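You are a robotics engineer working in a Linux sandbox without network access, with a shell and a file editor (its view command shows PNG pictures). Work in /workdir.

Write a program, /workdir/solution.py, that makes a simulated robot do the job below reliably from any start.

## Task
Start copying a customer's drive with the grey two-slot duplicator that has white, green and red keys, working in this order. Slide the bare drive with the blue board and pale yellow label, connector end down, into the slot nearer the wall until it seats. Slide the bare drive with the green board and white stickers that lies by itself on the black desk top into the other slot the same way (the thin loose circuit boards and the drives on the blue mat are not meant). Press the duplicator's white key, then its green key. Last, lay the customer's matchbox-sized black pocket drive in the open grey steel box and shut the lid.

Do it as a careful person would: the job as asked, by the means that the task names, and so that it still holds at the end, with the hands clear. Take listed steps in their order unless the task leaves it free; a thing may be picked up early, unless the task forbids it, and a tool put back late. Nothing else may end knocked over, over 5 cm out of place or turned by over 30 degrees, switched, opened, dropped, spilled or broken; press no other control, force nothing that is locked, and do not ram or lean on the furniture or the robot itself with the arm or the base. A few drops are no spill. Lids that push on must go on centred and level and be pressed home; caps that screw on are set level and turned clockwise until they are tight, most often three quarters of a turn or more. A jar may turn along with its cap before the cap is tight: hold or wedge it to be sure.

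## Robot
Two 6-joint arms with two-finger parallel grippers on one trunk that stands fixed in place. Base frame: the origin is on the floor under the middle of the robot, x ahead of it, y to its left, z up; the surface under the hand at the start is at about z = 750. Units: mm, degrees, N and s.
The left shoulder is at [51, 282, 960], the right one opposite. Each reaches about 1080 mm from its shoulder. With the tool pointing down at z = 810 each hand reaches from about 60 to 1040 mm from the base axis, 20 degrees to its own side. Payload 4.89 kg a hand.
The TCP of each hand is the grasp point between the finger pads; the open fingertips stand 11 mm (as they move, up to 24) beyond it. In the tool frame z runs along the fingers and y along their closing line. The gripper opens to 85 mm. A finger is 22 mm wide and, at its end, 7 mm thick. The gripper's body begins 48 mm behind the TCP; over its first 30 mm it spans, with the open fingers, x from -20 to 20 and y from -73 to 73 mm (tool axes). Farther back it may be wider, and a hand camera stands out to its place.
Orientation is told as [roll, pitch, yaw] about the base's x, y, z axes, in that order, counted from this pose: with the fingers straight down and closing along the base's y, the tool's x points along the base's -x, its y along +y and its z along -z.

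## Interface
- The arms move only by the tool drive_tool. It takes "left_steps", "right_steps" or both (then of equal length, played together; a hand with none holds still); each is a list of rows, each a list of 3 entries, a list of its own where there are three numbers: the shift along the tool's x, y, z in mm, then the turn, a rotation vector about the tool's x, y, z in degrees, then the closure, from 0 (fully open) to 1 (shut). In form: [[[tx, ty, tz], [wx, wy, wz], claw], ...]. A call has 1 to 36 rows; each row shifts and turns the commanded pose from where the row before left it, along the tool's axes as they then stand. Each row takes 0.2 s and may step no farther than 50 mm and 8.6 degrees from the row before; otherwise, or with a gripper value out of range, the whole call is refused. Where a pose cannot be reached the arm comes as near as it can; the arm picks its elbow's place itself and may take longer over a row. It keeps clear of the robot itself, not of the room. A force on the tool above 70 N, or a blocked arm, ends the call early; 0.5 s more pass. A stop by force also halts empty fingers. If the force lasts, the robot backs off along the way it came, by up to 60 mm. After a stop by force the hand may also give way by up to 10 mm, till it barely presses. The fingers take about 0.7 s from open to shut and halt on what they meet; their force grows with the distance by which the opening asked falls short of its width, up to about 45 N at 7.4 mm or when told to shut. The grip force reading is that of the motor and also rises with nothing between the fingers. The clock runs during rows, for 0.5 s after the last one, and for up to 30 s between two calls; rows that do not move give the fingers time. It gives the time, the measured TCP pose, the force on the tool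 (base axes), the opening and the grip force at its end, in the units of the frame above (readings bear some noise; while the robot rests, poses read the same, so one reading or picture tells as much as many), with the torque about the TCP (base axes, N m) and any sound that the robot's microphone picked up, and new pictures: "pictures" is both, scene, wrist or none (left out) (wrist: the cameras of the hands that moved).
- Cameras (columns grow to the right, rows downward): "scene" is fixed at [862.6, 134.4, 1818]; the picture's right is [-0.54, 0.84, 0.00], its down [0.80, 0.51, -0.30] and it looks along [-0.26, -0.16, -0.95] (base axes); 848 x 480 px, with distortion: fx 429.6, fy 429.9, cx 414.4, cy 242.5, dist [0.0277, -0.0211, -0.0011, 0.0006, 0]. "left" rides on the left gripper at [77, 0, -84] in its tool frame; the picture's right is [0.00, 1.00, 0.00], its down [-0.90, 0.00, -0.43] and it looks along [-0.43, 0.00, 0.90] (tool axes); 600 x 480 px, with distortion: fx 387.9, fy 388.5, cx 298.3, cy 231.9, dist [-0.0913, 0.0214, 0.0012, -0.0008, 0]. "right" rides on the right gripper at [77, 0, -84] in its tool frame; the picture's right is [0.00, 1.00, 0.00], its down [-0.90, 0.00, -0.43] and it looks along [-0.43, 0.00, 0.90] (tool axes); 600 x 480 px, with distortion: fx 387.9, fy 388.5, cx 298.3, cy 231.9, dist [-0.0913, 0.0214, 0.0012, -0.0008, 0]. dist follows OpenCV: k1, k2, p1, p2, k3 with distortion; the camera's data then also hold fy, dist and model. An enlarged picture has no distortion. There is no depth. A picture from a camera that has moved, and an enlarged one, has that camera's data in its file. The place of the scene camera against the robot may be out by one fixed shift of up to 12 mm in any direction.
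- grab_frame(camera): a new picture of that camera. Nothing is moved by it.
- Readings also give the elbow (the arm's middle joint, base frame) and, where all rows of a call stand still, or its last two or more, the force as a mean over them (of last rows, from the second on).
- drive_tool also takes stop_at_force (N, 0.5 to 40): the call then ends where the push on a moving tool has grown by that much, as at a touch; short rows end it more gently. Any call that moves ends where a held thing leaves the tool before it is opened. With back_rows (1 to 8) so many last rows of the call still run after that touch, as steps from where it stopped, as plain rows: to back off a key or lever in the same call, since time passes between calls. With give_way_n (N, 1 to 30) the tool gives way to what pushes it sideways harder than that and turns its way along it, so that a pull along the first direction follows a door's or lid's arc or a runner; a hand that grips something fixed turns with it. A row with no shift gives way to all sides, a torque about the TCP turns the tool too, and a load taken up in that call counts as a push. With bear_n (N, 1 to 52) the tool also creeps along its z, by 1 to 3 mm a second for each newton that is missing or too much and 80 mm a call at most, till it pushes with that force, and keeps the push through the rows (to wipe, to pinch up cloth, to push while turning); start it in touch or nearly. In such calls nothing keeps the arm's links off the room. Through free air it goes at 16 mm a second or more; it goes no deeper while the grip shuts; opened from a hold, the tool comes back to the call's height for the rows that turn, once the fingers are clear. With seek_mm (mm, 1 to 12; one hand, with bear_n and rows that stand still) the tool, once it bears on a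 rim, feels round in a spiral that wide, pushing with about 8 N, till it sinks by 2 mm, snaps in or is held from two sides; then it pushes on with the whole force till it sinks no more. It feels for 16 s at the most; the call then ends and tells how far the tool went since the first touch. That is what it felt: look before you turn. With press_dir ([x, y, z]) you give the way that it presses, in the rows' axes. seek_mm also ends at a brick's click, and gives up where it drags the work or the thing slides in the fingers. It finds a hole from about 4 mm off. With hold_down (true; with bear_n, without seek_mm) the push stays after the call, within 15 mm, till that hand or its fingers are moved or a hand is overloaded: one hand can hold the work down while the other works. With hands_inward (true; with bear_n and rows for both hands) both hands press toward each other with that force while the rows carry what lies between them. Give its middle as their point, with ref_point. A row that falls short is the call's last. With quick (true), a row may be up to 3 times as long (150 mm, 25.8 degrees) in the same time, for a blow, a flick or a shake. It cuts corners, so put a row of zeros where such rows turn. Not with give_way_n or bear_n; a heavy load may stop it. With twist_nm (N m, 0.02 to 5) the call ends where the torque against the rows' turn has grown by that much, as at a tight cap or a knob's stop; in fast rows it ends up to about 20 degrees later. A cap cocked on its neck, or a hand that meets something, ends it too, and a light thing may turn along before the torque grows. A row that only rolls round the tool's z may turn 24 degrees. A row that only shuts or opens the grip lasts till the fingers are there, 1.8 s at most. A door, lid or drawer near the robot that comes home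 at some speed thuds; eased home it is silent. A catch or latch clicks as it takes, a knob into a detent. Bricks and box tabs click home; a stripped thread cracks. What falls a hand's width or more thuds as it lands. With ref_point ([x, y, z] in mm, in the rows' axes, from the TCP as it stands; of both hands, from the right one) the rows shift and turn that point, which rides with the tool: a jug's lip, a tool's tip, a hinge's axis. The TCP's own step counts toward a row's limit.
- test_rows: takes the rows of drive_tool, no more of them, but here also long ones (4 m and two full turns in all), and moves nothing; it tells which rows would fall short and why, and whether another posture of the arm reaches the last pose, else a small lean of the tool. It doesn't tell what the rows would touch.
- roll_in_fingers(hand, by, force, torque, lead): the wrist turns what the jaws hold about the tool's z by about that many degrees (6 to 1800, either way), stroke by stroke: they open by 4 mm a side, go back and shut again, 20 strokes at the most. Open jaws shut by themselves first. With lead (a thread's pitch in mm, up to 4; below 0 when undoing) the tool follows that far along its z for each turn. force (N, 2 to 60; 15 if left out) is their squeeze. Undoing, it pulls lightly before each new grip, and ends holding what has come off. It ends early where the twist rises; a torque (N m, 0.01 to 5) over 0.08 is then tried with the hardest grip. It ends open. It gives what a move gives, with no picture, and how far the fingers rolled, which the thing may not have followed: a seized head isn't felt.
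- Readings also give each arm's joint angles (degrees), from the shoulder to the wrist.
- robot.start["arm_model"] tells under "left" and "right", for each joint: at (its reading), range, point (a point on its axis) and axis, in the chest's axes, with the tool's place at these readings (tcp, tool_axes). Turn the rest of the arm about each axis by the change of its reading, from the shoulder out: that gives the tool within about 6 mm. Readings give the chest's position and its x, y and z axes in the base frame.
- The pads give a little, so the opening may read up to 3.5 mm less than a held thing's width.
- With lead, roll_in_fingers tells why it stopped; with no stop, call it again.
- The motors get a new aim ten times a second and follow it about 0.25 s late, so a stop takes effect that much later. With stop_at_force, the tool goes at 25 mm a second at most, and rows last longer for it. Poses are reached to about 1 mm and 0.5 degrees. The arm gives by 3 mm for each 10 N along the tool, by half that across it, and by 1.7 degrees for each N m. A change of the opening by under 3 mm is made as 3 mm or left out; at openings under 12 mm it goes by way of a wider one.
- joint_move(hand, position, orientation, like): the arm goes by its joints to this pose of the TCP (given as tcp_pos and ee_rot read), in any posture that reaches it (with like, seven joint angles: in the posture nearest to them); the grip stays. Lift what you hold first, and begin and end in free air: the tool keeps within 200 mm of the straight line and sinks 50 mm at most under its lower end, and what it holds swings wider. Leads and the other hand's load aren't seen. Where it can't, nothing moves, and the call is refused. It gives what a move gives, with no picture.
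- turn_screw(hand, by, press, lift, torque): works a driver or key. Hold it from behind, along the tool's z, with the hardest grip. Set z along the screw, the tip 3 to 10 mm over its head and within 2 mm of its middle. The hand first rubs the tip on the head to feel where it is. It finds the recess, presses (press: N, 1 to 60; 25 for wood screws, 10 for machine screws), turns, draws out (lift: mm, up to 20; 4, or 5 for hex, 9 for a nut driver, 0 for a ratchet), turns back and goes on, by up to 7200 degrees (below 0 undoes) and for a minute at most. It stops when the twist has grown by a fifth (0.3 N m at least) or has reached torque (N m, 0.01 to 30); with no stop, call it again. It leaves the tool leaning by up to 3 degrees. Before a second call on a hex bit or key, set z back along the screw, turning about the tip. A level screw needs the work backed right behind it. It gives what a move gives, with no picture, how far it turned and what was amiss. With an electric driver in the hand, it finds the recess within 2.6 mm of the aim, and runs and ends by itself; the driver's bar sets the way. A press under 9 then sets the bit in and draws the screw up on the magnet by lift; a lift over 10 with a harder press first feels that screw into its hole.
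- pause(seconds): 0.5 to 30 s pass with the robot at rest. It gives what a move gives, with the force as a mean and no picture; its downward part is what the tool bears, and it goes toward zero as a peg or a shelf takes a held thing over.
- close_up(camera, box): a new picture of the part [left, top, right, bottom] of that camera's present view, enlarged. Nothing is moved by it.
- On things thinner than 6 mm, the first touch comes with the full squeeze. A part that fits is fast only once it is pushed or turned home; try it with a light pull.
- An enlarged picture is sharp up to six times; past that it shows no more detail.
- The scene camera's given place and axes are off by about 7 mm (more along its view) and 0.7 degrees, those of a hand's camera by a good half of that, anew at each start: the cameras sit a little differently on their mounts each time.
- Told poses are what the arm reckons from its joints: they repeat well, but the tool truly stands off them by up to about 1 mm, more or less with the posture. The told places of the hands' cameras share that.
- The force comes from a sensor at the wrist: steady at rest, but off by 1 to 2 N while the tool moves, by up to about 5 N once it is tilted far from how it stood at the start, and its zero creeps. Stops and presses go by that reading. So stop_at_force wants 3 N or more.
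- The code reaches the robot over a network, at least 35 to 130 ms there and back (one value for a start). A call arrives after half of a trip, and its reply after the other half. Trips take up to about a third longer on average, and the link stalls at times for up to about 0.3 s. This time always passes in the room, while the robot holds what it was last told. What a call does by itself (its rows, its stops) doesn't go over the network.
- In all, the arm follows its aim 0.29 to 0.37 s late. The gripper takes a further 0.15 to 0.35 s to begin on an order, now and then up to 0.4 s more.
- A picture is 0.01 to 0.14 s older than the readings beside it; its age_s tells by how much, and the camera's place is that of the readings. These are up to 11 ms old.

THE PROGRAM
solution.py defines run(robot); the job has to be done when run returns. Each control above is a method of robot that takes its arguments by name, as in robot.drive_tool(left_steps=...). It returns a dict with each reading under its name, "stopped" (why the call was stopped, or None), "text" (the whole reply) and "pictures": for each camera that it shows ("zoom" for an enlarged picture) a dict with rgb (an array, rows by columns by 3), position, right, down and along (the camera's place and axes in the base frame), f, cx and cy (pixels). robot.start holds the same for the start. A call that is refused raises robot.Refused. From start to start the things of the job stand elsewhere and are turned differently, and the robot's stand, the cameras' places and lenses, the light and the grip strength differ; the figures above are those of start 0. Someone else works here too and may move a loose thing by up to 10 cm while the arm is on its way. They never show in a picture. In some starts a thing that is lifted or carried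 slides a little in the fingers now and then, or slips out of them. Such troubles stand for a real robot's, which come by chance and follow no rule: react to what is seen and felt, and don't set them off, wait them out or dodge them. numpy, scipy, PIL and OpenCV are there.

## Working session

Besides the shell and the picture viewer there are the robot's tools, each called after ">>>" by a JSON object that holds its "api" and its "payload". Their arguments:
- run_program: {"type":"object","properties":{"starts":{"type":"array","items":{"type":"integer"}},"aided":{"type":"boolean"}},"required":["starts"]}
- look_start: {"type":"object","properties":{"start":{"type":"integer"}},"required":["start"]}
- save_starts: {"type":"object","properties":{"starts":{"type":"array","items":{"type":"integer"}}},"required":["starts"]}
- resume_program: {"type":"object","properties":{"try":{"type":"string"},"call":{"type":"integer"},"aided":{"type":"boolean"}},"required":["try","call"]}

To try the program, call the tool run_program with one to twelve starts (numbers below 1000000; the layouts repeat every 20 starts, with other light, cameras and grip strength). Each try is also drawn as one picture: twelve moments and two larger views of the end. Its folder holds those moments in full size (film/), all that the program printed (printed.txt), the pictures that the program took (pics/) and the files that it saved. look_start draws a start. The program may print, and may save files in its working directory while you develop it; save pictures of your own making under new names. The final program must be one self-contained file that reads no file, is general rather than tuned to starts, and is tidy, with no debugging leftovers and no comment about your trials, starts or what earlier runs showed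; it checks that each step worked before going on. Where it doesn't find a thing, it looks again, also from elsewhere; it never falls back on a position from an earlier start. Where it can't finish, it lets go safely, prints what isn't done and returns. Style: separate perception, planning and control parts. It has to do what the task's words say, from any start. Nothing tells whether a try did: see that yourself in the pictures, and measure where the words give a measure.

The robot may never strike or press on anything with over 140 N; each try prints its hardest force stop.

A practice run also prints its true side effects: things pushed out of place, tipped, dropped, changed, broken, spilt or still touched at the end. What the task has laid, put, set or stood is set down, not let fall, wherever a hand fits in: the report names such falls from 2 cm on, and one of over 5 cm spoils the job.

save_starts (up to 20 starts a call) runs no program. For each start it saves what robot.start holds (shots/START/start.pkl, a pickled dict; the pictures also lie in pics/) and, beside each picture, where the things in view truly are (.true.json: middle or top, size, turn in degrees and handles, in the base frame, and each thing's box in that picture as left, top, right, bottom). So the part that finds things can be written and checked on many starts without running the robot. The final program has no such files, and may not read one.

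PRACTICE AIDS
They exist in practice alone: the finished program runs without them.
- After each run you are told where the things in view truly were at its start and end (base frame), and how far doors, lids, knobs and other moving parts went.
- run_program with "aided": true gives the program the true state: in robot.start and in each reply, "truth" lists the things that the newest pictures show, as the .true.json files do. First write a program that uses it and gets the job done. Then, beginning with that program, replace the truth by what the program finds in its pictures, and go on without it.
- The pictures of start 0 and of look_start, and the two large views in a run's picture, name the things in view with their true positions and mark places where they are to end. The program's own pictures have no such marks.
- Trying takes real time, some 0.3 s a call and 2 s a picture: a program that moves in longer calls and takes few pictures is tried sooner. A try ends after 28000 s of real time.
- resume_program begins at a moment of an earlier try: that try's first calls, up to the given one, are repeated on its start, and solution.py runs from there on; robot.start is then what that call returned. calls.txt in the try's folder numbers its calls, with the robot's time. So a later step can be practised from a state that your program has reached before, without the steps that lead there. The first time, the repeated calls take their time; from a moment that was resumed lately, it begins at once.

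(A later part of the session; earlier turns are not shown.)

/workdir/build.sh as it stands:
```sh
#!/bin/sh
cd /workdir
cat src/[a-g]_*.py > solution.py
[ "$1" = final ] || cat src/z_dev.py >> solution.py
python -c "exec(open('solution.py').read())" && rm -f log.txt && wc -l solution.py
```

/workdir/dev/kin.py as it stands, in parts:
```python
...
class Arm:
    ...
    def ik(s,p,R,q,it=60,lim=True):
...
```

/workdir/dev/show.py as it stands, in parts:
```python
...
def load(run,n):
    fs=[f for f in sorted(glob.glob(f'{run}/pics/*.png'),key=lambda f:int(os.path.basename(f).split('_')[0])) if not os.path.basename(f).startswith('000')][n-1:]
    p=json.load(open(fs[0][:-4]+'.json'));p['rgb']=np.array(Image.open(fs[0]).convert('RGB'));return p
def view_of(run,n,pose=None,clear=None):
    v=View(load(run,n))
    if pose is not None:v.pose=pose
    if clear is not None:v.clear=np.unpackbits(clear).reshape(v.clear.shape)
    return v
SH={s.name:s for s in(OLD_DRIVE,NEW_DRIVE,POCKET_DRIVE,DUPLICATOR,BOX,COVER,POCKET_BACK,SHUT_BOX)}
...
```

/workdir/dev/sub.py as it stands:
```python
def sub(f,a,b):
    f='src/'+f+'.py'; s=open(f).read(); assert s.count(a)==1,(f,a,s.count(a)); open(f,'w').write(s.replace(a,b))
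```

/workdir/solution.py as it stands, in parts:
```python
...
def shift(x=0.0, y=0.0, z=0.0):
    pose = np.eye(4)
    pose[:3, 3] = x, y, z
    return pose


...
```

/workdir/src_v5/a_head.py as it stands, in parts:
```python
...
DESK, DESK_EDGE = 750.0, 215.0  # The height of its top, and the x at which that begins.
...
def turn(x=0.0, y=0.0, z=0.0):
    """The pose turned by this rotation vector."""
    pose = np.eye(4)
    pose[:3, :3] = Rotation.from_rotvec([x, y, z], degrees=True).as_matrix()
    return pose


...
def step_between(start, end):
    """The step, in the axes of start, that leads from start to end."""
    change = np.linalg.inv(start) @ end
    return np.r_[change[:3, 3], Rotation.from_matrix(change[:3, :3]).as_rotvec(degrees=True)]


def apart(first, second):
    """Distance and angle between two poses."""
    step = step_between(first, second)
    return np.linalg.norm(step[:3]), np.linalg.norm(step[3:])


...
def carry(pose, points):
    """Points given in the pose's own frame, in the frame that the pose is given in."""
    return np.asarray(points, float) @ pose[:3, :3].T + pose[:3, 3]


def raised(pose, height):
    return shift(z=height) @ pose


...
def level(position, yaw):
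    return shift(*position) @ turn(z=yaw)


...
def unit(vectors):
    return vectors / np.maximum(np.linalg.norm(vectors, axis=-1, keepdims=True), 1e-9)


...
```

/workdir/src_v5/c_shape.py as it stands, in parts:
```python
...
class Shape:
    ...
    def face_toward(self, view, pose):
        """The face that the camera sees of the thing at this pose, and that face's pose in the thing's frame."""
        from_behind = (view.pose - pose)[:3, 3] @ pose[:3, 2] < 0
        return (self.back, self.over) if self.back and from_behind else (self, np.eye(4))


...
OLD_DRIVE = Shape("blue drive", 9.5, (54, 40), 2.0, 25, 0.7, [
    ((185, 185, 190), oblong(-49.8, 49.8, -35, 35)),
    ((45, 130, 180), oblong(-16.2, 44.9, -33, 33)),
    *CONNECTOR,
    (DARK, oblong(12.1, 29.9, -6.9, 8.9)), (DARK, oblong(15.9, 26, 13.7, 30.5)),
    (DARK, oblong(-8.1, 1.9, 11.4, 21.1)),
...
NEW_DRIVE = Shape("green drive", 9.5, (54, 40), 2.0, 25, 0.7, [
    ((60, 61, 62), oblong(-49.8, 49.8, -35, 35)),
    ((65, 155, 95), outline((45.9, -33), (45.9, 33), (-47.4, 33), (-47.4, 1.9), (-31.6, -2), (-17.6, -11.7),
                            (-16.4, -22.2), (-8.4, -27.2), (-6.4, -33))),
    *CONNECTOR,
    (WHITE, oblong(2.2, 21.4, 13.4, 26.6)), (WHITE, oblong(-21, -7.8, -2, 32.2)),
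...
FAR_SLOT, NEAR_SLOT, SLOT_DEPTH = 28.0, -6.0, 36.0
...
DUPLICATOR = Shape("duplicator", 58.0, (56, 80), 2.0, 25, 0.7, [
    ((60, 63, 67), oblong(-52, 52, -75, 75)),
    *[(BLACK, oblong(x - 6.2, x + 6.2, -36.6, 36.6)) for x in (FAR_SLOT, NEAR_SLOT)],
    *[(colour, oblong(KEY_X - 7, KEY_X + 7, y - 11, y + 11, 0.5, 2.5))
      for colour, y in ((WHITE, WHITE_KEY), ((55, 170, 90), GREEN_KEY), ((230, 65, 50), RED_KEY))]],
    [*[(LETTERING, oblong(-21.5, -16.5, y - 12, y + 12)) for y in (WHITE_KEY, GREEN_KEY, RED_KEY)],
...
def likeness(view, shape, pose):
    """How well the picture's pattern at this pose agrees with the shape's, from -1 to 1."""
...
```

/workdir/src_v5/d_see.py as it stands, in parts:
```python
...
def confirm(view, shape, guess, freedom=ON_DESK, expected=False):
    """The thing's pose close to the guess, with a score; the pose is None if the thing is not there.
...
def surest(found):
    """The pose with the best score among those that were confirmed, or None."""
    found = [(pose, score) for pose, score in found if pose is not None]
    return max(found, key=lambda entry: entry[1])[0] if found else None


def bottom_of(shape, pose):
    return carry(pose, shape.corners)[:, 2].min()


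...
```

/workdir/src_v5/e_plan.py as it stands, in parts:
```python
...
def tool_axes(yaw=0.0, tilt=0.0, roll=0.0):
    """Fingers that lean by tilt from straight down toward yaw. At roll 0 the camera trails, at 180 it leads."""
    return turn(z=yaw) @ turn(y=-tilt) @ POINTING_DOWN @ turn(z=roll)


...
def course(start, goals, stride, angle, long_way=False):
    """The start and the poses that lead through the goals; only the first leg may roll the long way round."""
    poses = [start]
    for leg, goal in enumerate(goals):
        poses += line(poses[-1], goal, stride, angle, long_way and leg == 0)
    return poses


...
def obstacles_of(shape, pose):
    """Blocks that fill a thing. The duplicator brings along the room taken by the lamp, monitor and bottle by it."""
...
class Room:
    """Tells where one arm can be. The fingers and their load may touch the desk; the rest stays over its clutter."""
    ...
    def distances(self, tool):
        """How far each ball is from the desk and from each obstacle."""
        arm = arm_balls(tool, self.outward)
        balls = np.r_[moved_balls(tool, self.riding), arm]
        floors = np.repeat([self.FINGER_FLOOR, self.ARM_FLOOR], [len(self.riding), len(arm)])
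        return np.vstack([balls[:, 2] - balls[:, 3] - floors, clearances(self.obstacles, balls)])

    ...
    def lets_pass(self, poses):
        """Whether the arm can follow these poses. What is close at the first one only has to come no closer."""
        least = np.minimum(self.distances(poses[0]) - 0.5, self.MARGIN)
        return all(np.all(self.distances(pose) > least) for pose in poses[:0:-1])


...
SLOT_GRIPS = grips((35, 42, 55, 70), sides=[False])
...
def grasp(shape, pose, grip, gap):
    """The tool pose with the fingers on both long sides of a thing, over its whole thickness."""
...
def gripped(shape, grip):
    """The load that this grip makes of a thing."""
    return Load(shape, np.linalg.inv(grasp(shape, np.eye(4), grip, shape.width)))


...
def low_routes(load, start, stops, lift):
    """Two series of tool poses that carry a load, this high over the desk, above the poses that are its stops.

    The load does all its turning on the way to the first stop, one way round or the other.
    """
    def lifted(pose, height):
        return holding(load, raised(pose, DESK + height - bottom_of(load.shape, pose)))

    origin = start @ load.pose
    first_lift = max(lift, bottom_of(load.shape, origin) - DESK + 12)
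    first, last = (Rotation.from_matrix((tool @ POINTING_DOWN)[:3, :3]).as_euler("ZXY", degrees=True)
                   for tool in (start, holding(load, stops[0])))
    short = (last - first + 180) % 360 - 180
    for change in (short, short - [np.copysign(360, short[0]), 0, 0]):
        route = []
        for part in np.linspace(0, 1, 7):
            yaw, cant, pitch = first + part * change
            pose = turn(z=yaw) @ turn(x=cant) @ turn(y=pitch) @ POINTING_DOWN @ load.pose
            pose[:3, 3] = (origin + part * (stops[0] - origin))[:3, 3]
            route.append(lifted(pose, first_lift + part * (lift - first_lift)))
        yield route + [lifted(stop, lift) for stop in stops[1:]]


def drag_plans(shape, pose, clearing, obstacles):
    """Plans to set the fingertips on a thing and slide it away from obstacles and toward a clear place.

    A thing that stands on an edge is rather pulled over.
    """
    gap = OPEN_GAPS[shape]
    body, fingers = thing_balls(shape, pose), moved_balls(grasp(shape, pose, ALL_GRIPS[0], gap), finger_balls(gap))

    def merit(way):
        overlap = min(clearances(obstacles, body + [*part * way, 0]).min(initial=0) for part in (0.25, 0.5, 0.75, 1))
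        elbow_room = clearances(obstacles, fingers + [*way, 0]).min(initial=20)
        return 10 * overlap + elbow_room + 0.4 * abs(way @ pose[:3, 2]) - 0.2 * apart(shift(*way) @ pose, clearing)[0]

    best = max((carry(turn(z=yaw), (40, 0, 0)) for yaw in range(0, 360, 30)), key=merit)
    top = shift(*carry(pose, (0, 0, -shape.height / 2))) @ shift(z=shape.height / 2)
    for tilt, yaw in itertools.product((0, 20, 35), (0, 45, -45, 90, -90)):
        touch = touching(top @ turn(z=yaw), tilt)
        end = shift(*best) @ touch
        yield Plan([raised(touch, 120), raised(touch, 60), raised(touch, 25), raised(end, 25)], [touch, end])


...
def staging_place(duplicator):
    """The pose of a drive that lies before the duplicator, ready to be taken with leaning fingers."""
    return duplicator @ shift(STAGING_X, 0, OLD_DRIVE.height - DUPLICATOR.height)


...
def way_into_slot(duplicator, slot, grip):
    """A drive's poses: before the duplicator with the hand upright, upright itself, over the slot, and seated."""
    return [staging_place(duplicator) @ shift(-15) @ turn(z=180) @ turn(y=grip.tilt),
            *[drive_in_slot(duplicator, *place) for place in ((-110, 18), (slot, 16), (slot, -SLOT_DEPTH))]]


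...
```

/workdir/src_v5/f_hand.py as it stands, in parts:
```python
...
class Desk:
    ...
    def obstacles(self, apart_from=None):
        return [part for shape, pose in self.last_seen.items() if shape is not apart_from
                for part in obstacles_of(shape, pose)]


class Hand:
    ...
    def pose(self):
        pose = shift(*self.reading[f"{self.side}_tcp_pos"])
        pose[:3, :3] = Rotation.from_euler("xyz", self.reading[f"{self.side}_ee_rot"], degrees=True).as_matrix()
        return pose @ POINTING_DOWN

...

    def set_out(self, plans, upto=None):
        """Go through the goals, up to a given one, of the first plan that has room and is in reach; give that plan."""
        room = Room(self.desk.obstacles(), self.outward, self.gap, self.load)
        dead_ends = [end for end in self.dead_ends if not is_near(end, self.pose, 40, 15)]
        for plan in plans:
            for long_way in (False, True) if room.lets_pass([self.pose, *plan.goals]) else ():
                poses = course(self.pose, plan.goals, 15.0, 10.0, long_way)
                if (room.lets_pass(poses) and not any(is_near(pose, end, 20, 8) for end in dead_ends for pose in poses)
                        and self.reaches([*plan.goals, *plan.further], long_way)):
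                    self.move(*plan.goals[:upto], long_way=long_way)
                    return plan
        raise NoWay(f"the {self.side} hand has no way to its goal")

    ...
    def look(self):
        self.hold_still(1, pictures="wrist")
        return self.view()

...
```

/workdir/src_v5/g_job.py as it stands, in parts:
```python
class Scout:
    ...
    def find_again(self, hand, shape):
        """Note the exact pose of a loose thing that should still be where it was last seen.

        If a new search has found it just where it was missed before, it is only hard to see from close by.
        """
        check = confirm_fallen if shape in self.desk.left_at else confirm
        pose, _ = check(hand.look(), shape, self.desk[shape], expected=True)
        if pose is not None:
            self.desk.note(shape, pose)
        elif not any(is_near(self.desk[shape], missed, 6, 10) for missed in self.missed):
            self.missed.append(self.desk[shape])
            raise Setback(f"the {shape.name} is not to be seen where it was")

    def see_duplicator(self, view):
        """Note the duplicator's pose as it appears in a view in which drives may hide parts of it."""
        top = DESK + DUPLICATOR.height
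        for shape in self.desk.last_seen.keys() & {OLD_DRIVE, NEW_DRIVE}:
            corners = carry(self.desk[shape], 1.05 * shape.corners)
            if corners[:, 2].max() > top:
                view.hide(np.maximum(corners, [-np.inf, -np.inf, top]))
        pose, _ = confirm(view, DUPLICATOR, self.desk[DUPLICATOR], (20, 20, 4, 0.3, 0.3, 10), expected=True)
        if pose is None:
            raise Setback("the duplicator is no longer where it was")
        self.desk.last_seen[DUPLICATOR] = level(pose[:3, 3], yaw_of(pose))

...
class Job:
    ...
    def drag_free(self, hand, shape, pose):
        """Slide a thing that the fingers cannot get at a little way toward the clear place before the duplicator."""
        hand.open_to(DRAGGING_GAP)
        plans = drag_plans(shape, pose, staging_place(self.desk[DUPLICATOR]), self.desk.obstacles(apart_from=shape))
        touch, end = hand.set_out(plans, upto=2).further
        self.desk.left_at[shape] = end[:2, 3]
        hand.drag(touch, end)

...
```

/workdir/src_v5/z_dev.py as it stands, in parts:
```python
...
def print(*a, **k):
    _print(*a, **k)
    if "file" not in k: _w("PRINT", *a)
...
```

View /workdir/pics/a.png

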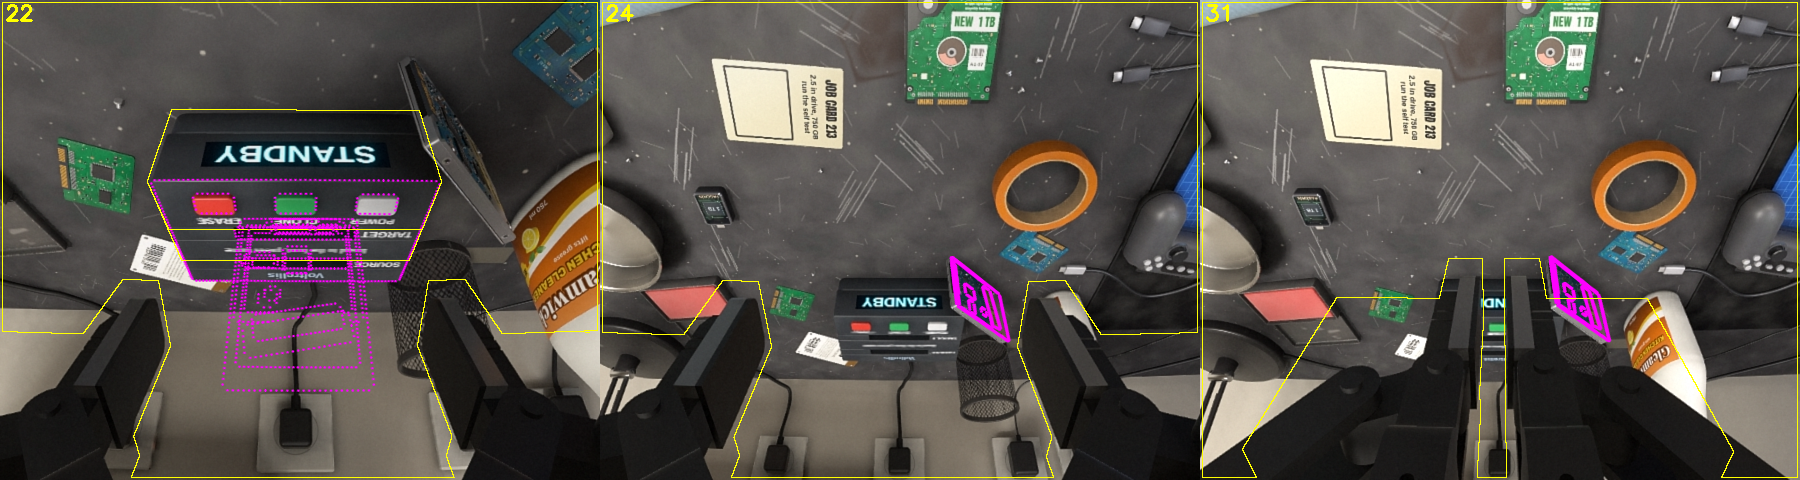

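```bash
cd /workdir && cat > dev/t39.py <<'E'
src=''.join(open(f'src/{n}.py').read() for n in 'a_head b_cam c_shape d_see e_plan'.split());exec(src)
np.set_printoptions(precision=1,suppress=True,linewidth=200)
dup=level([1020,50,808],0)
X=unit(np.array([-41.2,-39.8,0]));Z=unit(np.array([-39.8,41.2,0]));P=np.eye(4);P[:3,0]=X;P[:3,2]=Z;P[:3,1]=np.cross(Z,X);P[:3,3]=np.array([969.9,141.3,785.1])+4.75*Z
obs=obstacles_of(DUPLICATOR,dup)+obstacles_of(NEW_DRIVE,level([690,90,759.5],0))
room=Room(obs,1,8.0)
for plan in drag_plans(OLD_DRIVE,P,staging_place(dup),obs):
    out=[]
    for g in plan.goals:
        d=room.distances(g);i,j=np.unravel_index(d.argmin(),d.shape);out.append((round(d.min()),int(i),int(j)))
    print(plan.further[0][:3,3],plan.further[1][:3,3],out,len(room.riding))
E
python dev/t39.py
```

```text
[969.9 141.3 814.8] [935.3 161.3 814.8] [(-14, 4, 25), (-14, 4, 25), (-14, 4, 25), (-33, 4, 25)] 18
[969.9 141.3 814.8] [935.3 161.3 814.8] [(-14, 4, 25), (-14, 4, 25), (-14, 4, 25), (-33, 4, 25)] 18
[969.9 141.3 814.8] [935.3 161.3 814.8] [(-14, 4, 25), (-14, 4, 25), (-14, 4, 25), (-33, 4, 25)] 18
[969.9 141.3 814.8] [935.3 161.3 814.8] [(-14, 4, 25), (-14, 4, 25), (-14, 4, 25), (-33, 4, 25)] 18
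[969.9 141.3 814.8] [935.3 161.3 814.8] [(-14, 4, 25), (-14, 4, 25), (-14, 4, 25), (-33, 4, 25)] 18
[971.7 141.3 817. ] [937.1 161.3 817. ] [(-14, 4, 25), (-14, 4, 25), (-14, 4, 25), (-33, 4, 25)] 18
[971.2 142.6 817. ] [936.5 162.6 817. ] [(38, 4, 25), (38, 4, 25), (15, 1, 4), (19, 4, 25)] 18
[971.2 140.  817. ] [936.5 160.  817. ] [(-66, 4, 25), (-66, 4, 25), (-66, 4, 25), (-85, 4, 25)] 18
[969.9 143.1 817. ] [935.3 163.1 817. ] [(55, 5, 0), (39, 5, 25), (18, 5, 25), (42, 4, 25)] 18
[969.9 139.5 817. ] [935.3 159.5 817. ] [(-87, 4, 25), (-87, 4, 25), (-87, 4, 25), (-106, 4, 25)] 18
[964.6 141.3 816.6] [930.  161.3 816.6] [(-11, 4, 25), (-11, 4, 25), (-11, 4, 25), (-8, 4, 25)] 18
[966.2 137.6 816.6] [931.5 157.6 816.6] [(57, 5, 2), (47, 1, 4), (15, 1, 4), (40, 1, 4)] 18
[966.2 145.  816.6] [931.5 165.  816.6] [(-82, 4, 25), (-82, 4, 25), (-82, 4, 25), (-44, 4, 25)] 18
[969.9 136.  816.6] [935.3 156.  816.6] [(58, 5, 0), (39, 5, 25), (19, 1, 4), (43, 1, 5)] 18
[969.9 146.6 816.6] [935.3 166.6 816.6] [(-144, 4, 25), (-144, 4, 25), (-144, 4, 25), (-129, 4, 25)] 18
```

```bash
cd /workdir && cat >> dev/t39.py <<'E'
start=shift(701.9,49.6,1000)@tool_axes(0,18)
print('---')
for plan in drag_plans(OLD_DRIVE,P,staging_place(dup),obs):
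    poses=course(start,plan.goals,15.,10.)
    print(room.lets_pass([start,*plan.goals]),room.lets_pass(poses),[round(room.distances(p).min()) for p in poses[::3]])
E
python dev/t39.py | sed -n '/---/,$p'; grep -n "duplicator" runs/037_start303/log.txt | head -8 | cut -c1-150; diff <(sed -n '/^def drag_plans/,/^# The dupl/p' runs/037_start303/solution.py) <(sed -n '/^def drag_plans/,/^# The dupl/p' src/e_plan.py)
```

```text
---
False False [165, 124, 85, 48, 20, 6, -6, -14, -14, -14, -33]
False False [165, 124, 85, 48, 20, 6, -6, -14, -14, -14, -33]
False False [165, 124, 85, 48, 20, 6, -6, -14, -14, -14, -33]
False False [165, 124, 85, 48, 20, 6, -6, -14, -14, -14, -33]
False False [165, 124, 85, 48, 20, 6, -6, -14, -14, -14, -33]
False False [165, 132, 99, 66, 36, 10, -6, -14, -14, -14, -27]
True True [165, 134, 104, 78, 57, 45, 41, 38, 38, 15, 19]
False False [165, 126, 86, 46, 7, -30, -53, -66, -66, -66, -85]
True True [165, 131, 100, 76, 64, 63, 62, 55, 47, 24, 33]
False False [165, 119, 72, 25, -20, -50, -73, -87, -87, -87, -100]
False False [165, 138, 111, 83, 56, 29, 3, -11, -11, -11, -12]
True True [165, 142, 121, 102, 88, 80, 76, 57, 57, 25, 29]
False False [165, 128, 91, 52, 13, -25, -60, -82, -82, -82, -57]
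True True [165, 137, 115, 102, 102, 109, 77, 58, 39, 19, 43]
False False [165, 116, 65, 13, -40, -89, -125, -144, -144, -144, -141]
3:    p1 duplicator OK like 0.93 sup 0.95 shown 1.00 err [-0.  -7.4 -1.   0.   0.   0.1]
22:#27 t82 l move<set_out<inspect_duplicator n25 [935.3  42.  906.6] [  0.  -28.1   0. ] F [-0.1  0.6  0.5] gap 85.3 0.1 
23:    p10 duplicator OK like 0.85 sup 0.73 shown 1.00 err [ 0.1 -0.6 -0.6 -0.   0.   0.2]
41:#49 t109 l move<set_out<inspect_duplicator n26 [936.1  49.2 905.2] [  0.1 -27.9   0.3] F [-0.2  0.6  0.6] gap 81.1 0.0 
42:    p14 duplicator OK like 0.84 sup 0.75 shown 1.00 err [-0.1 -0.3 -0.5  0.   0.   0.2]
88:#99 t158 l move<set_out<inspect_duplicator n5 [935.9  49.3 905.5] [ -0.1 -28.    0.4] F [-1.1  0.7  0.8] gap 8.1 0.1 
89:    p17 duplicator OK like 0.84 sup 0.73 shown 0.85 err [-0.3 -0.2 -0.4  0.   0.1  0.2]
123:#129 t210 l move<set_out<inspect_duplicator n7 [935.3  49.4 906. ] [  0.1 -28.2   0.4] F [-0.7  0.6  0.2] gap 84.5 0.0 
```

```bash
cd /workdir && cat > dev/t40.py <<'E'
src=''.join(open(f'src/{n}.py').read() for n in 'a_head b_cam c_shape d_see e_plan'.split());exec(src)
exec(open('dev/kin.py').read())
np.set_printoptions(precision=1,suppress=True,linewidth=200)
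S=pickle.load(open('shots/0/start.pkl','rb'));A=Arm(S,'left');print(A.lim)
def follow(poses,q):
    out=[]
    for p in poses:
        q,e=A.ik(p[:3,3],p[:3,:3],q,lim=False);out.append((q[2],e))
    return q,np.array(out)
for dup,drive in((level([1001,-10,808],-5),level([838,0,759.5],0)),(level([1020,50,808],0),level([850,50,759.5],0))):
    grip=SLOT_GRIPS[0];tool=grasp(OLD_DRIVE,drive,grip,81);load=gripped(OLD_DRIVE,grip)
    for long in(False,True):
        q,o=follow(course(shift(750,0,1000)@tool_axes(),[raised(tool,100),tool],20,10,long),A.q0)
        print('grip',q)
        for r in low_routes(load,tool,way_into_slot(dup,FAR_SLOT,grip)[:1],25):
            q2,o=follow(r,q);print('   ',o[:,0],o[:,1].max(),q2[5])
E
python dev/t40.py; grep -c "" runs/037_start311/log.txt; grep -h "blue drive" runs/037_start311/printed.txt | head -3
```

```text
[[-170.  170.]
 [ -95.  112.]
 [   2.  164.]
 [ -66.  273.]
 [-170.  170.]
 [-175.  175.]]
grip [  23.5   60.1   71.6  164.4  103.2 -160.4]
    [71.9 57.9 38.1 14.1  2.  25.  40.3] 21.51721062415755 14.597049246806435
    [71.9 73.4 65.3 50.8 36.4 32.  40.3] 0.046539013823031154 -345.40287384392974
grip [ 23.5  60.1  71.6 164.4 103.2 199.6]
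    [71.9 57.9 38.1 14.1  2.  25.  40.3] 21.5172106241041 374.59704924680653
    [71.9 73.4 65.3 50.8 36.4 32.  40.3] 0.046539013823494936 14.597126156070242
grip [  19.5   58.6   75.2  167.2  101.1 -163.8]
    [75.6 75.8 67.2 53.  39.3 34.7 41.8] 0.03430204201519183 -343.6144812219921
    [75.6 62.  42.9 22.  13.5 28.1 41.8] 0.039359310337923094 16.38540785608595
grip [ 19.5  58.6  75.2 167.2 101.1 196.2]
    [75.6 75.8 67.2 53.  39.3 34.7 41.8] 0.03430204201516231 16.385518778007985
    [75.6 62.  42.9 22.  13.5 28.1 41.8] 0.039359310337801316 376.385407856086
432
Setback while trying to seat the blue drive in the far slot: the left hand has no way to its goal
Setback while trying to seat the blue drive in the far slot: the duplicator is no longer where it was
Setback while trying to seat the blue drive in the far slot: the duplicator is no longer where it was
```

```bash
cd /workdir && python - <<'E'
exec(open('dev/sub.py').read())
sub('e_plan','''    The load does all its turning on the way to the first stop, one way round or the other.
''','''    The load does all its turning on the way to the first stop, one way round or the other. Meanwhile
    it comes a little toward the robot, since the arm has to stretch to turn its wrist.
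''')
sub('e_plan','''            pose[:3, 3] = (origin + part * (stops[0] - origin))[:3, 3]
''','''            pose[:3, 3] = (origin + part * (stops[0] - origin))[:3, 3]
            pose[0, 3] -= min(abs(change[0]), 180) / 6 * np.sin(np.pi * part)
''')
sub('e_plan','''    top = shift(*carry(pose, (0, 0, -shape.height / 2))) @ shift(z=shape.height / 2)
''','''    rise = np.min(np.ptp(shape.corners, axis=0) / 2 / np.maximum(np.abs(pose[2, :3]), 0.01))
    top = shift(*carry(pose, (0, 0, -shape.height / 2))) @ shift(z=rise)
''')
sub('f_hand','''    def set_out(self, plans, upto=None):
        """Go through the goals, up to a given one, of the first plan that has room and is in reach; give that plan."""
        room = Room(self.desk.obstacles(), self.outward, self.gap, self.load)
''','''    def set_out(self, plans, upto=None, may_touch=None):
        """Go through the goals, up to a given one, of the first plan that has room and is in reach; give that plan."""
        room = Room(self.desk.obstacles(apart_from=may_touch), self.outward, self.gap, self.load)
''')
sub('g_job','hand.set_out(plans, upto=2).further','hand.set_out(plans, upto=2, may_touch=shape).further')
sub('d_see','''def bottom_of(shape, pose):''','''def confirm_about(check, view, shape, guess, *freedom):
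    """Check for an expected thing at the guess, and where the picture looks most like it a little to any side."""
    face, over = shape.face_toward(view, guess)
    shifted = (guess @ shift(x, y) for x, y in itertools.product(range(-18, 19, 3), repeat=2))
    likeliest = max(shifted, key=lambda pose: likeness(view, face, pose @ over))
    return surest(check(view, shape, start, *freedom, expected=True) for start in (guess, likeliest))


def bottom_of(shape, pose):''')
sub('g_job','''        pose, _ = check(hand.look(), shape, self.desk[shape], expected=True)
''','''        pose = confirm_about(check, hand.look(), shape, self.desk[shape])
''')
sub('g_job','''        pose, _ = confirm(view, DUPLICATOR, self.desk[DUPLICATOR], (20, 20, 4, 0.3, 0.3, 10), expected=True)
''','''        pose = confirm_about(confirm, view, DUPLICATOR, self.desk[DUPLICATOR], (20, 20, 4, 0.3, 0.3, 10))
''')
E
python dev/t40.py | head -12 | tail -6; cat src/b_cam.py | sed -n 1,70p
```

```text
grip [  23.5   60.1   71.6  164.4  103.2 -160.4]
    [71.9 61.3 46.1 31.5 26.  32.3 40.3] 0.030008538374490027 14.59705694696041
    [71.9 76.5 71.3 59.2 45.9 38.3 40.3] 0.04027417315309753 -345.40284311821256
grip [ 23.5  60.1  71.6 164.4 103.2 199.6]
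    [71.9 61.3 46.1 31.5 26.  32.3 40.3] 0.030008538374821578 374.59705694696044
    [71.9 76.5 71.3 59.2 45.9 38.3 40.3] 0.04027417315277181 14.597156881787454


# ======================================================================================
# Perception
# ======================================================================================

class View:
    """A picture with its camera. The mount is a step that corrects the camera's told place."""

    def __init__(self, picture, mount=np.zeros(6)):
        self.rgb = picture["rgb"]
        self.lab = cv2.cvtColor(self.rgb.astype(np.float32) / 255, cv2.COLOR_RGB2Lab)
        self.told = shift(*picture["position"])
        axes = np.c_[picture["right"], picture["down"], picture["along"]]
        self.told[:3, :3] = Rotation.from_matrix(axes).as_matrix()
        self.pose = self.told @ nudge(mount)
        self.focal = np.array([picture["f"], picture.get("fy", picture["f"])])
        self.middle = np.array([picture["cx"], picture["cy"]])
        self.distortion = np.array(picture.get("dist", np.zeros(5)), float)
        self.clear = np.zeros(self.rgb.shape[:2], np.uint8)
        self.clear[2:-2, 2:-2] = 1

    def project(self, points):
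        """Pixels of points; those behind or far beside the camera come out off the picture."""
        local = (points - self.pose[:3, 3]) @ self.pose[:3, :3]
        depth = np.maximum(local[..., 2], 1e-3)
        x, y = np.clip(local[..., 0] / depth, -1.5, 1.5), np.clip(local[..., 1] / depth, -1.5, 1.5)
        k1, k2, p1, p2, k3 = self.distortion
        r2 = x * x + y * y
        radial = 1 + r2 * (k1 + r2 * (k2 + r2 * k3))
        bent = np.stack([x * radial + 2 * p1 * x * y + p2 * (r2 + 2 * x * x),
                         y * radial + 2 * p2 * x * y + p1 * (r2 + 2 * y * y)], -1)
        return bent * self.focal + self.middle

    def rays(self, pixels):
        """Unit directions of pixels in the camera's own axes."""
        matrix = np.diag([*self.focal, 1.0])
        matrix[:2, 2] = self.middle
        flat = cv2.undistortPoints(np.float64(pixels).reshape(-1, 1, 2), matrix, self.distortion)
        return unit(np.c_[flat.reshape(-1, 2), np.ones(len(flat))])

    def scale(self, point):
        """Pixels per mm at a point."""
        return self.focal[0] / max((point - self.pose[:3, 3]) @ self.pose[:3, 2], 1.0)

    def hide(self, corners):
        """Leave out of account what lies behind the body with these corners."""
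        cv2.fillConvexPoly(self.clear, cv2.convexHull(np.int32(self.project(corners))), 0)

    def shows(self, pixels):
        return cv2.remap(self.clear, pixels.astype(np.float32), None, cv2.INTER_NEAREST) > 0

    def colours(self, pixels):
        """Lab colours at a two-dimensional array of pixels."""
        return cv2.remap(self.lab, pixels.astype(np.float32), None, cv2.INTER_LINEAR,
                         borderMode=cv2.BORDER_REPLICATE)

    def flatten(self, pose, half, grain):
        """The pose's XY plane as seen from straight above; columns run along X, rows along Y."""
        return self.colours(self.project(carry(pose, lattice(half, grain))))


def lattice(half, grain):
    """The middles of square cells that cover a level rectangle with these half sizes."""
    counts = [2 * int(round(size / grain)) for size in half]
    x, y = np.meshgrid(*[(np.arange(count) - (count - 1) / 2) * grain for count in counts])
    return np.stack([x, y, 0 * x], -1)


def calibrate_mount(views):
```

```bash
cd /workdir && cat > dev/t41.py <<'E'
exec(open('dev/pd.py').read())
import time
rng=np.random.default_rng(0)
from collections import Counter
C=Counter()
for run in sorted(glob.glob('runs/037_*')):
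    if '311' in run: continue
    F=pickle.load(open(run+'/fits.pkl','rb'));seen=set()
    for n,name,g,p,c,vp in F:
        if n<10 or name not in('duplicator','blue drive','green drive','pocket drive') or (n,name) in seen: continue
        seen.add((n,name));s=SH[name]
        if abs(p[2,3]-DESK-s.height)>4 or p[2,2]<.99: continue
        v=view_of(run,n,vp,c);fr=[(20,20,4,.3,.3,10)] if s is DUPLICATOR else []
        t,_=confirm(v,s,p,*fr,expected=True)
        if t is None: continue
        for d in(9,16,24):
            a=rng.choice([0,90,180,270])+rng.normal()*10;G=t@turn(z=a)@shift(d)@turn(z=-a+rng.normal())
            t0=time.time()
            for k,r in(('old',confirm(v,s,G,*fr,expected=True)[0]),('new',confirm_about(confirm,v,s,G,*fr))):
                res='none' if r is None else 'ok' if apart(r,t)[0]<2 else 'WRONG'
                C[name,d,k,res]+=1
                if k=='new' and res=='WRONG':print(run,n,name,d,step_between(t,r))
for k in sorted(C):print(k,C[k])
print(time.time()-t0)
E
timeout 550 python dev/t41.py
```

```text
runs/037_start300 14 blue drive 24 [-0.   2.6 -0.   0.  -0.   0.2]
runs/037_start300 16 blue drive 24 [-7.   0.   0.1 -0.   0.  -0. ]
runs/037_start300 27 green drive 24 [-0.  -5.8  0.   0.   0.  -0.1]
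runs/037_start300 33 duplicator 24 [-5.2  3.1  3.1  0.   0.   0.1]
runs/037_start302 27 duplicator 24 [-6.3  4.8  3.5  0.  -0.  -0.1]
runs/037_start302 41 pocket drive 24 [ 2.4  0.   0.  -0.   0.   0. ]
runs/037_start302 42 pocket drive 24 [ 1.  -1.5 -1.6 -0.   0.   0.2]
runs/037_start303 12 blue drive 24 [-6.9  0.   0.2  0.  -0.  -0. ]
runs/037_start303 15 blue drive 24 [-1.4  6.   1.2 -0.  -0.1  0.4]
runs/037_start303 19 blue drive 24 [-6.8  0.   0.2  0.  -0.  -0. ]
runs/037_start306 19 green drive 24 [-6.4 -0.  -0.1  0.   0.  -0. ]
runs/037_start306 20 green drive 24 [-6.1  0.  -0.1  0.   0.  -0.1]
runs/037_start306 23 duplicator 24 [-4.3  2.5  4.1 -0.  -0.   0. ]
runs/037_start306 25 duplicator 24 [ 0.7 -5.5 -0.4 -0.  -0.  -0.1]
runs/037_start307 11 duplicator 24 [ 0.1 -5.  -0.1  0.  -0.   0. ]
runs/037_start307 21 blue drive 24 [-6.9 -0.  -0.4  0.  -0.   0.1]
runs/037_start307 25 blue drive 24 [ 0.1 -2.5 -0.4  0.   0.  -0.1]
runs/037_start307 37 duplicator 24 [-2.6  3.7  1.4  0.   0.1  0.2]
runs/037_start309 12 blue drive 24 [-0.1  2.9  0.2 -0.  -0.   0.2]
runs/037_start309 19 green drive 24 [ 0.  -6.4 -0.2  0.   0.   0.1]
runs/037_start313 26 duplicator 24 [-7.2  4.1  4.  -0.  -0.  -0.1]
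runs/037_start313 29 duplicator 24 [-3.   2.1  1.8  0.  -0.   0.1]
runs/037_start318 13 blue drive 24 [-6.9  0.   0.2  0.   0.  -0. ]
runs/037_start318 25 green drive 24 [-6.3  0.  -0.1  0.   0.  -0.1]
runs/037_start318 44 pocket drive 24 [ 1.  -1.7 -1.7  0.   0.  -0.2]
runs/037_start319 30 green drive 24 [-9.2 -0.  -7.7 -0.  -0.1  0.1]
runs/037_start319 38 duplicator 24 [-4.9  5.2  2.7  0.  -0.   0.1]
runs/037_start319 41 duplicator 24 [-4.5  3.   2.5 -0.  -0.  -0.1]
runs/037_start319 42 duplicator 24 [-4.6  2.3  4.4 -0.  -0.   0. ]
runs/037_start319 50 pocket drive 24 [-0.1 -2.3  0.2 -0.  -0.   0.3]
('blue drive', 9, 'new', 'ok') 49
('blue drive', 9, 'old', 'WRONG') 11
('blue drive', 9, 'old', 'none') 37
('blue drive', 9, 'old', 'ok') 1
('blue drive', 16, 'new', 'ok') 49
('blue drive', 16, 'old', 'none') 49
('blue drive', 24, 'new', 'WRONG') 9
('blue drive', 24, 'new', 'none') 5
('blue drive', 24, 'new', 'ok') 35
('blue drive', 24, 'old', 'none') 49
('duplicator', 9, 'new', 'ok') 111
('duplicator', 9, 'old', 'WRONG') 22
('duplicator', 9, 'old', 'none') 79
('duplicator', 9, 'old', 'ok') 10
('duplicator', 16, 'new', 'ok') 111
('duplicator', 16, 'old', 'none') 111
('duplicator', 24, 'new', 'WRONG') 11
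('duplicator', 24, 'new', 'none') 5
('duplicator', 24, 'new', 'ok') 95
('duplicator', 24, 'old', 'none') 111
('green drive', 9, 'new', 'ok') 29
('green drive', 9, 'old', 'WRONG') 6
('green drive', 9, 'old', 'none') 23
('green drive', 16, 'new', 'ok') 29
('green drive', 16, 'old', 'none') 29
('green drive', 24, 'new', 'WRONG') 6
('green drive', 24, 'new', 'none') 6
('green drive', 24, 'new', 'ok') 17
('green drive', 24, 'old', 'none') 29
('pocket drive', 9, 'new', 'ok') 26
('pocket drive', 9, 'old', 'WRONG') 1
('pocket drive', 9, 'old', 'none') 25
('pocket drive', 16, 'new', 'ok') 26
('pocket drive', 16, 'old', 'none') 26
('pocket drive', 24, 'new', 'WRONG') 4
('pocket drive', 24, 'new', 'none') 17
('pocket drive', 24, 'new', 'ok') 5
('pocket drive', 24, 'old', 'none') 26
0.08536624908447266
```

```bash
cd /workdir && python - <<'E'
exec(open('dev/sub.py').read())
sub('d_see','''    shifted = (guess @ shift(x, y) for x, y in itertools.product(range(-18, 19, 3), repeat=2))
    likeliest = max(shifted, key=lambda pose: likeness(view, face, pose @ over))
''','''    likeliest = guess
    for steps in (range(-18, 19, 3), range(-12, 13, 3)):
        likeliest = max((likeliest @ shift(x, y) for x in steps for y in steps),
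                        key=lambda pose: likeness(view, face, pose @ over))
''')
E
sed -i 's/for d in(9,16,24)/for d in(9,24,27,33)/' dev/t41.py; timeout 570 python dev/t41.py | grep -v old
```

```text
('blue drive', 9, 'new', 'ok') 49
('blue drive', 24, 'new', 'ok') 49
('blue drive', 27, 'new', 'ok') 49
('blue drive', 33, 'new', 'ok') 49
('duplicator', 9, 'new', 'ok') 111
('duplicator', 24, 'new', 'ok') 111
('duplicator', 27, 'new', 'ok') 111
('duplicator', 33, 'new', 'none') 20
('duplicator', 33, 'new', 'ok') 91
('green drive', 9, 'new', 'ok') 29
('green drive', 24, 'new', 'ok') 29
('green drive', 27, 'new', 'ok') 29
('green drive', 33, 'new', 'ok') 29
('pocket drive', 9, 'new', 'ok') 26
('pocket drive', 24, 'new', 'none') 10
('pocket drive', 24, 'new', 'ok') 16
('pocket drive', 27, 'new', 'none') 10
('pocket drive', 27, 'new', 'ok') 16
('pocket drive', 33, 'new', 'none') 12
('pocket drive', 33, 'new', 'ok') 14
0.11262345314025879
```

```bash
cd /workdir && ./build.sh && python -c "import solution" && rm -f log.txt && cat dev/monkey.py
```

```text
1818 solution.py

def _run(robot):
    rnd = random.Random(str(robot.start["left_tcp_pos"]) + str(robot.start["pictures"]["scene"]["position"]))
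    shape = rnd.choice([OLD_DRIVE, NEW_DRIVE])
    phase = rnd.choice(["fetch_drive"] * 4 + ["enter_slot"] * 2 + ["swing_drive"])
    _S["drop"] = (shape, phase, rnd.uniform(0.7 if phase == "swing_drive" else 0.2, 1.0), 1 if phase == "enter_slot" else 8)
    print("monkey", shape.name, phase, round(_S["drop"][2], 2))
    job = Job(robot)
    steps = [("look", job.prepare), ("blue", lambda: job.load_drive(OLD_DRIVE, FAR_SLOT)), ("green", lambda: job.load_drive(NEW_DRIVE, NEAR_SLOT))][:2 if shape is OLD_DRIVE else 3]
    job.ATTEMPTS = 5
    while steps and job.achieve(*steps[0]): steps.pop(0)
    print("left", [s[0] for s in steps], read_display(job.scout.inspect_duplicator(job.left), job.desk[DUPLICATOR]))
```

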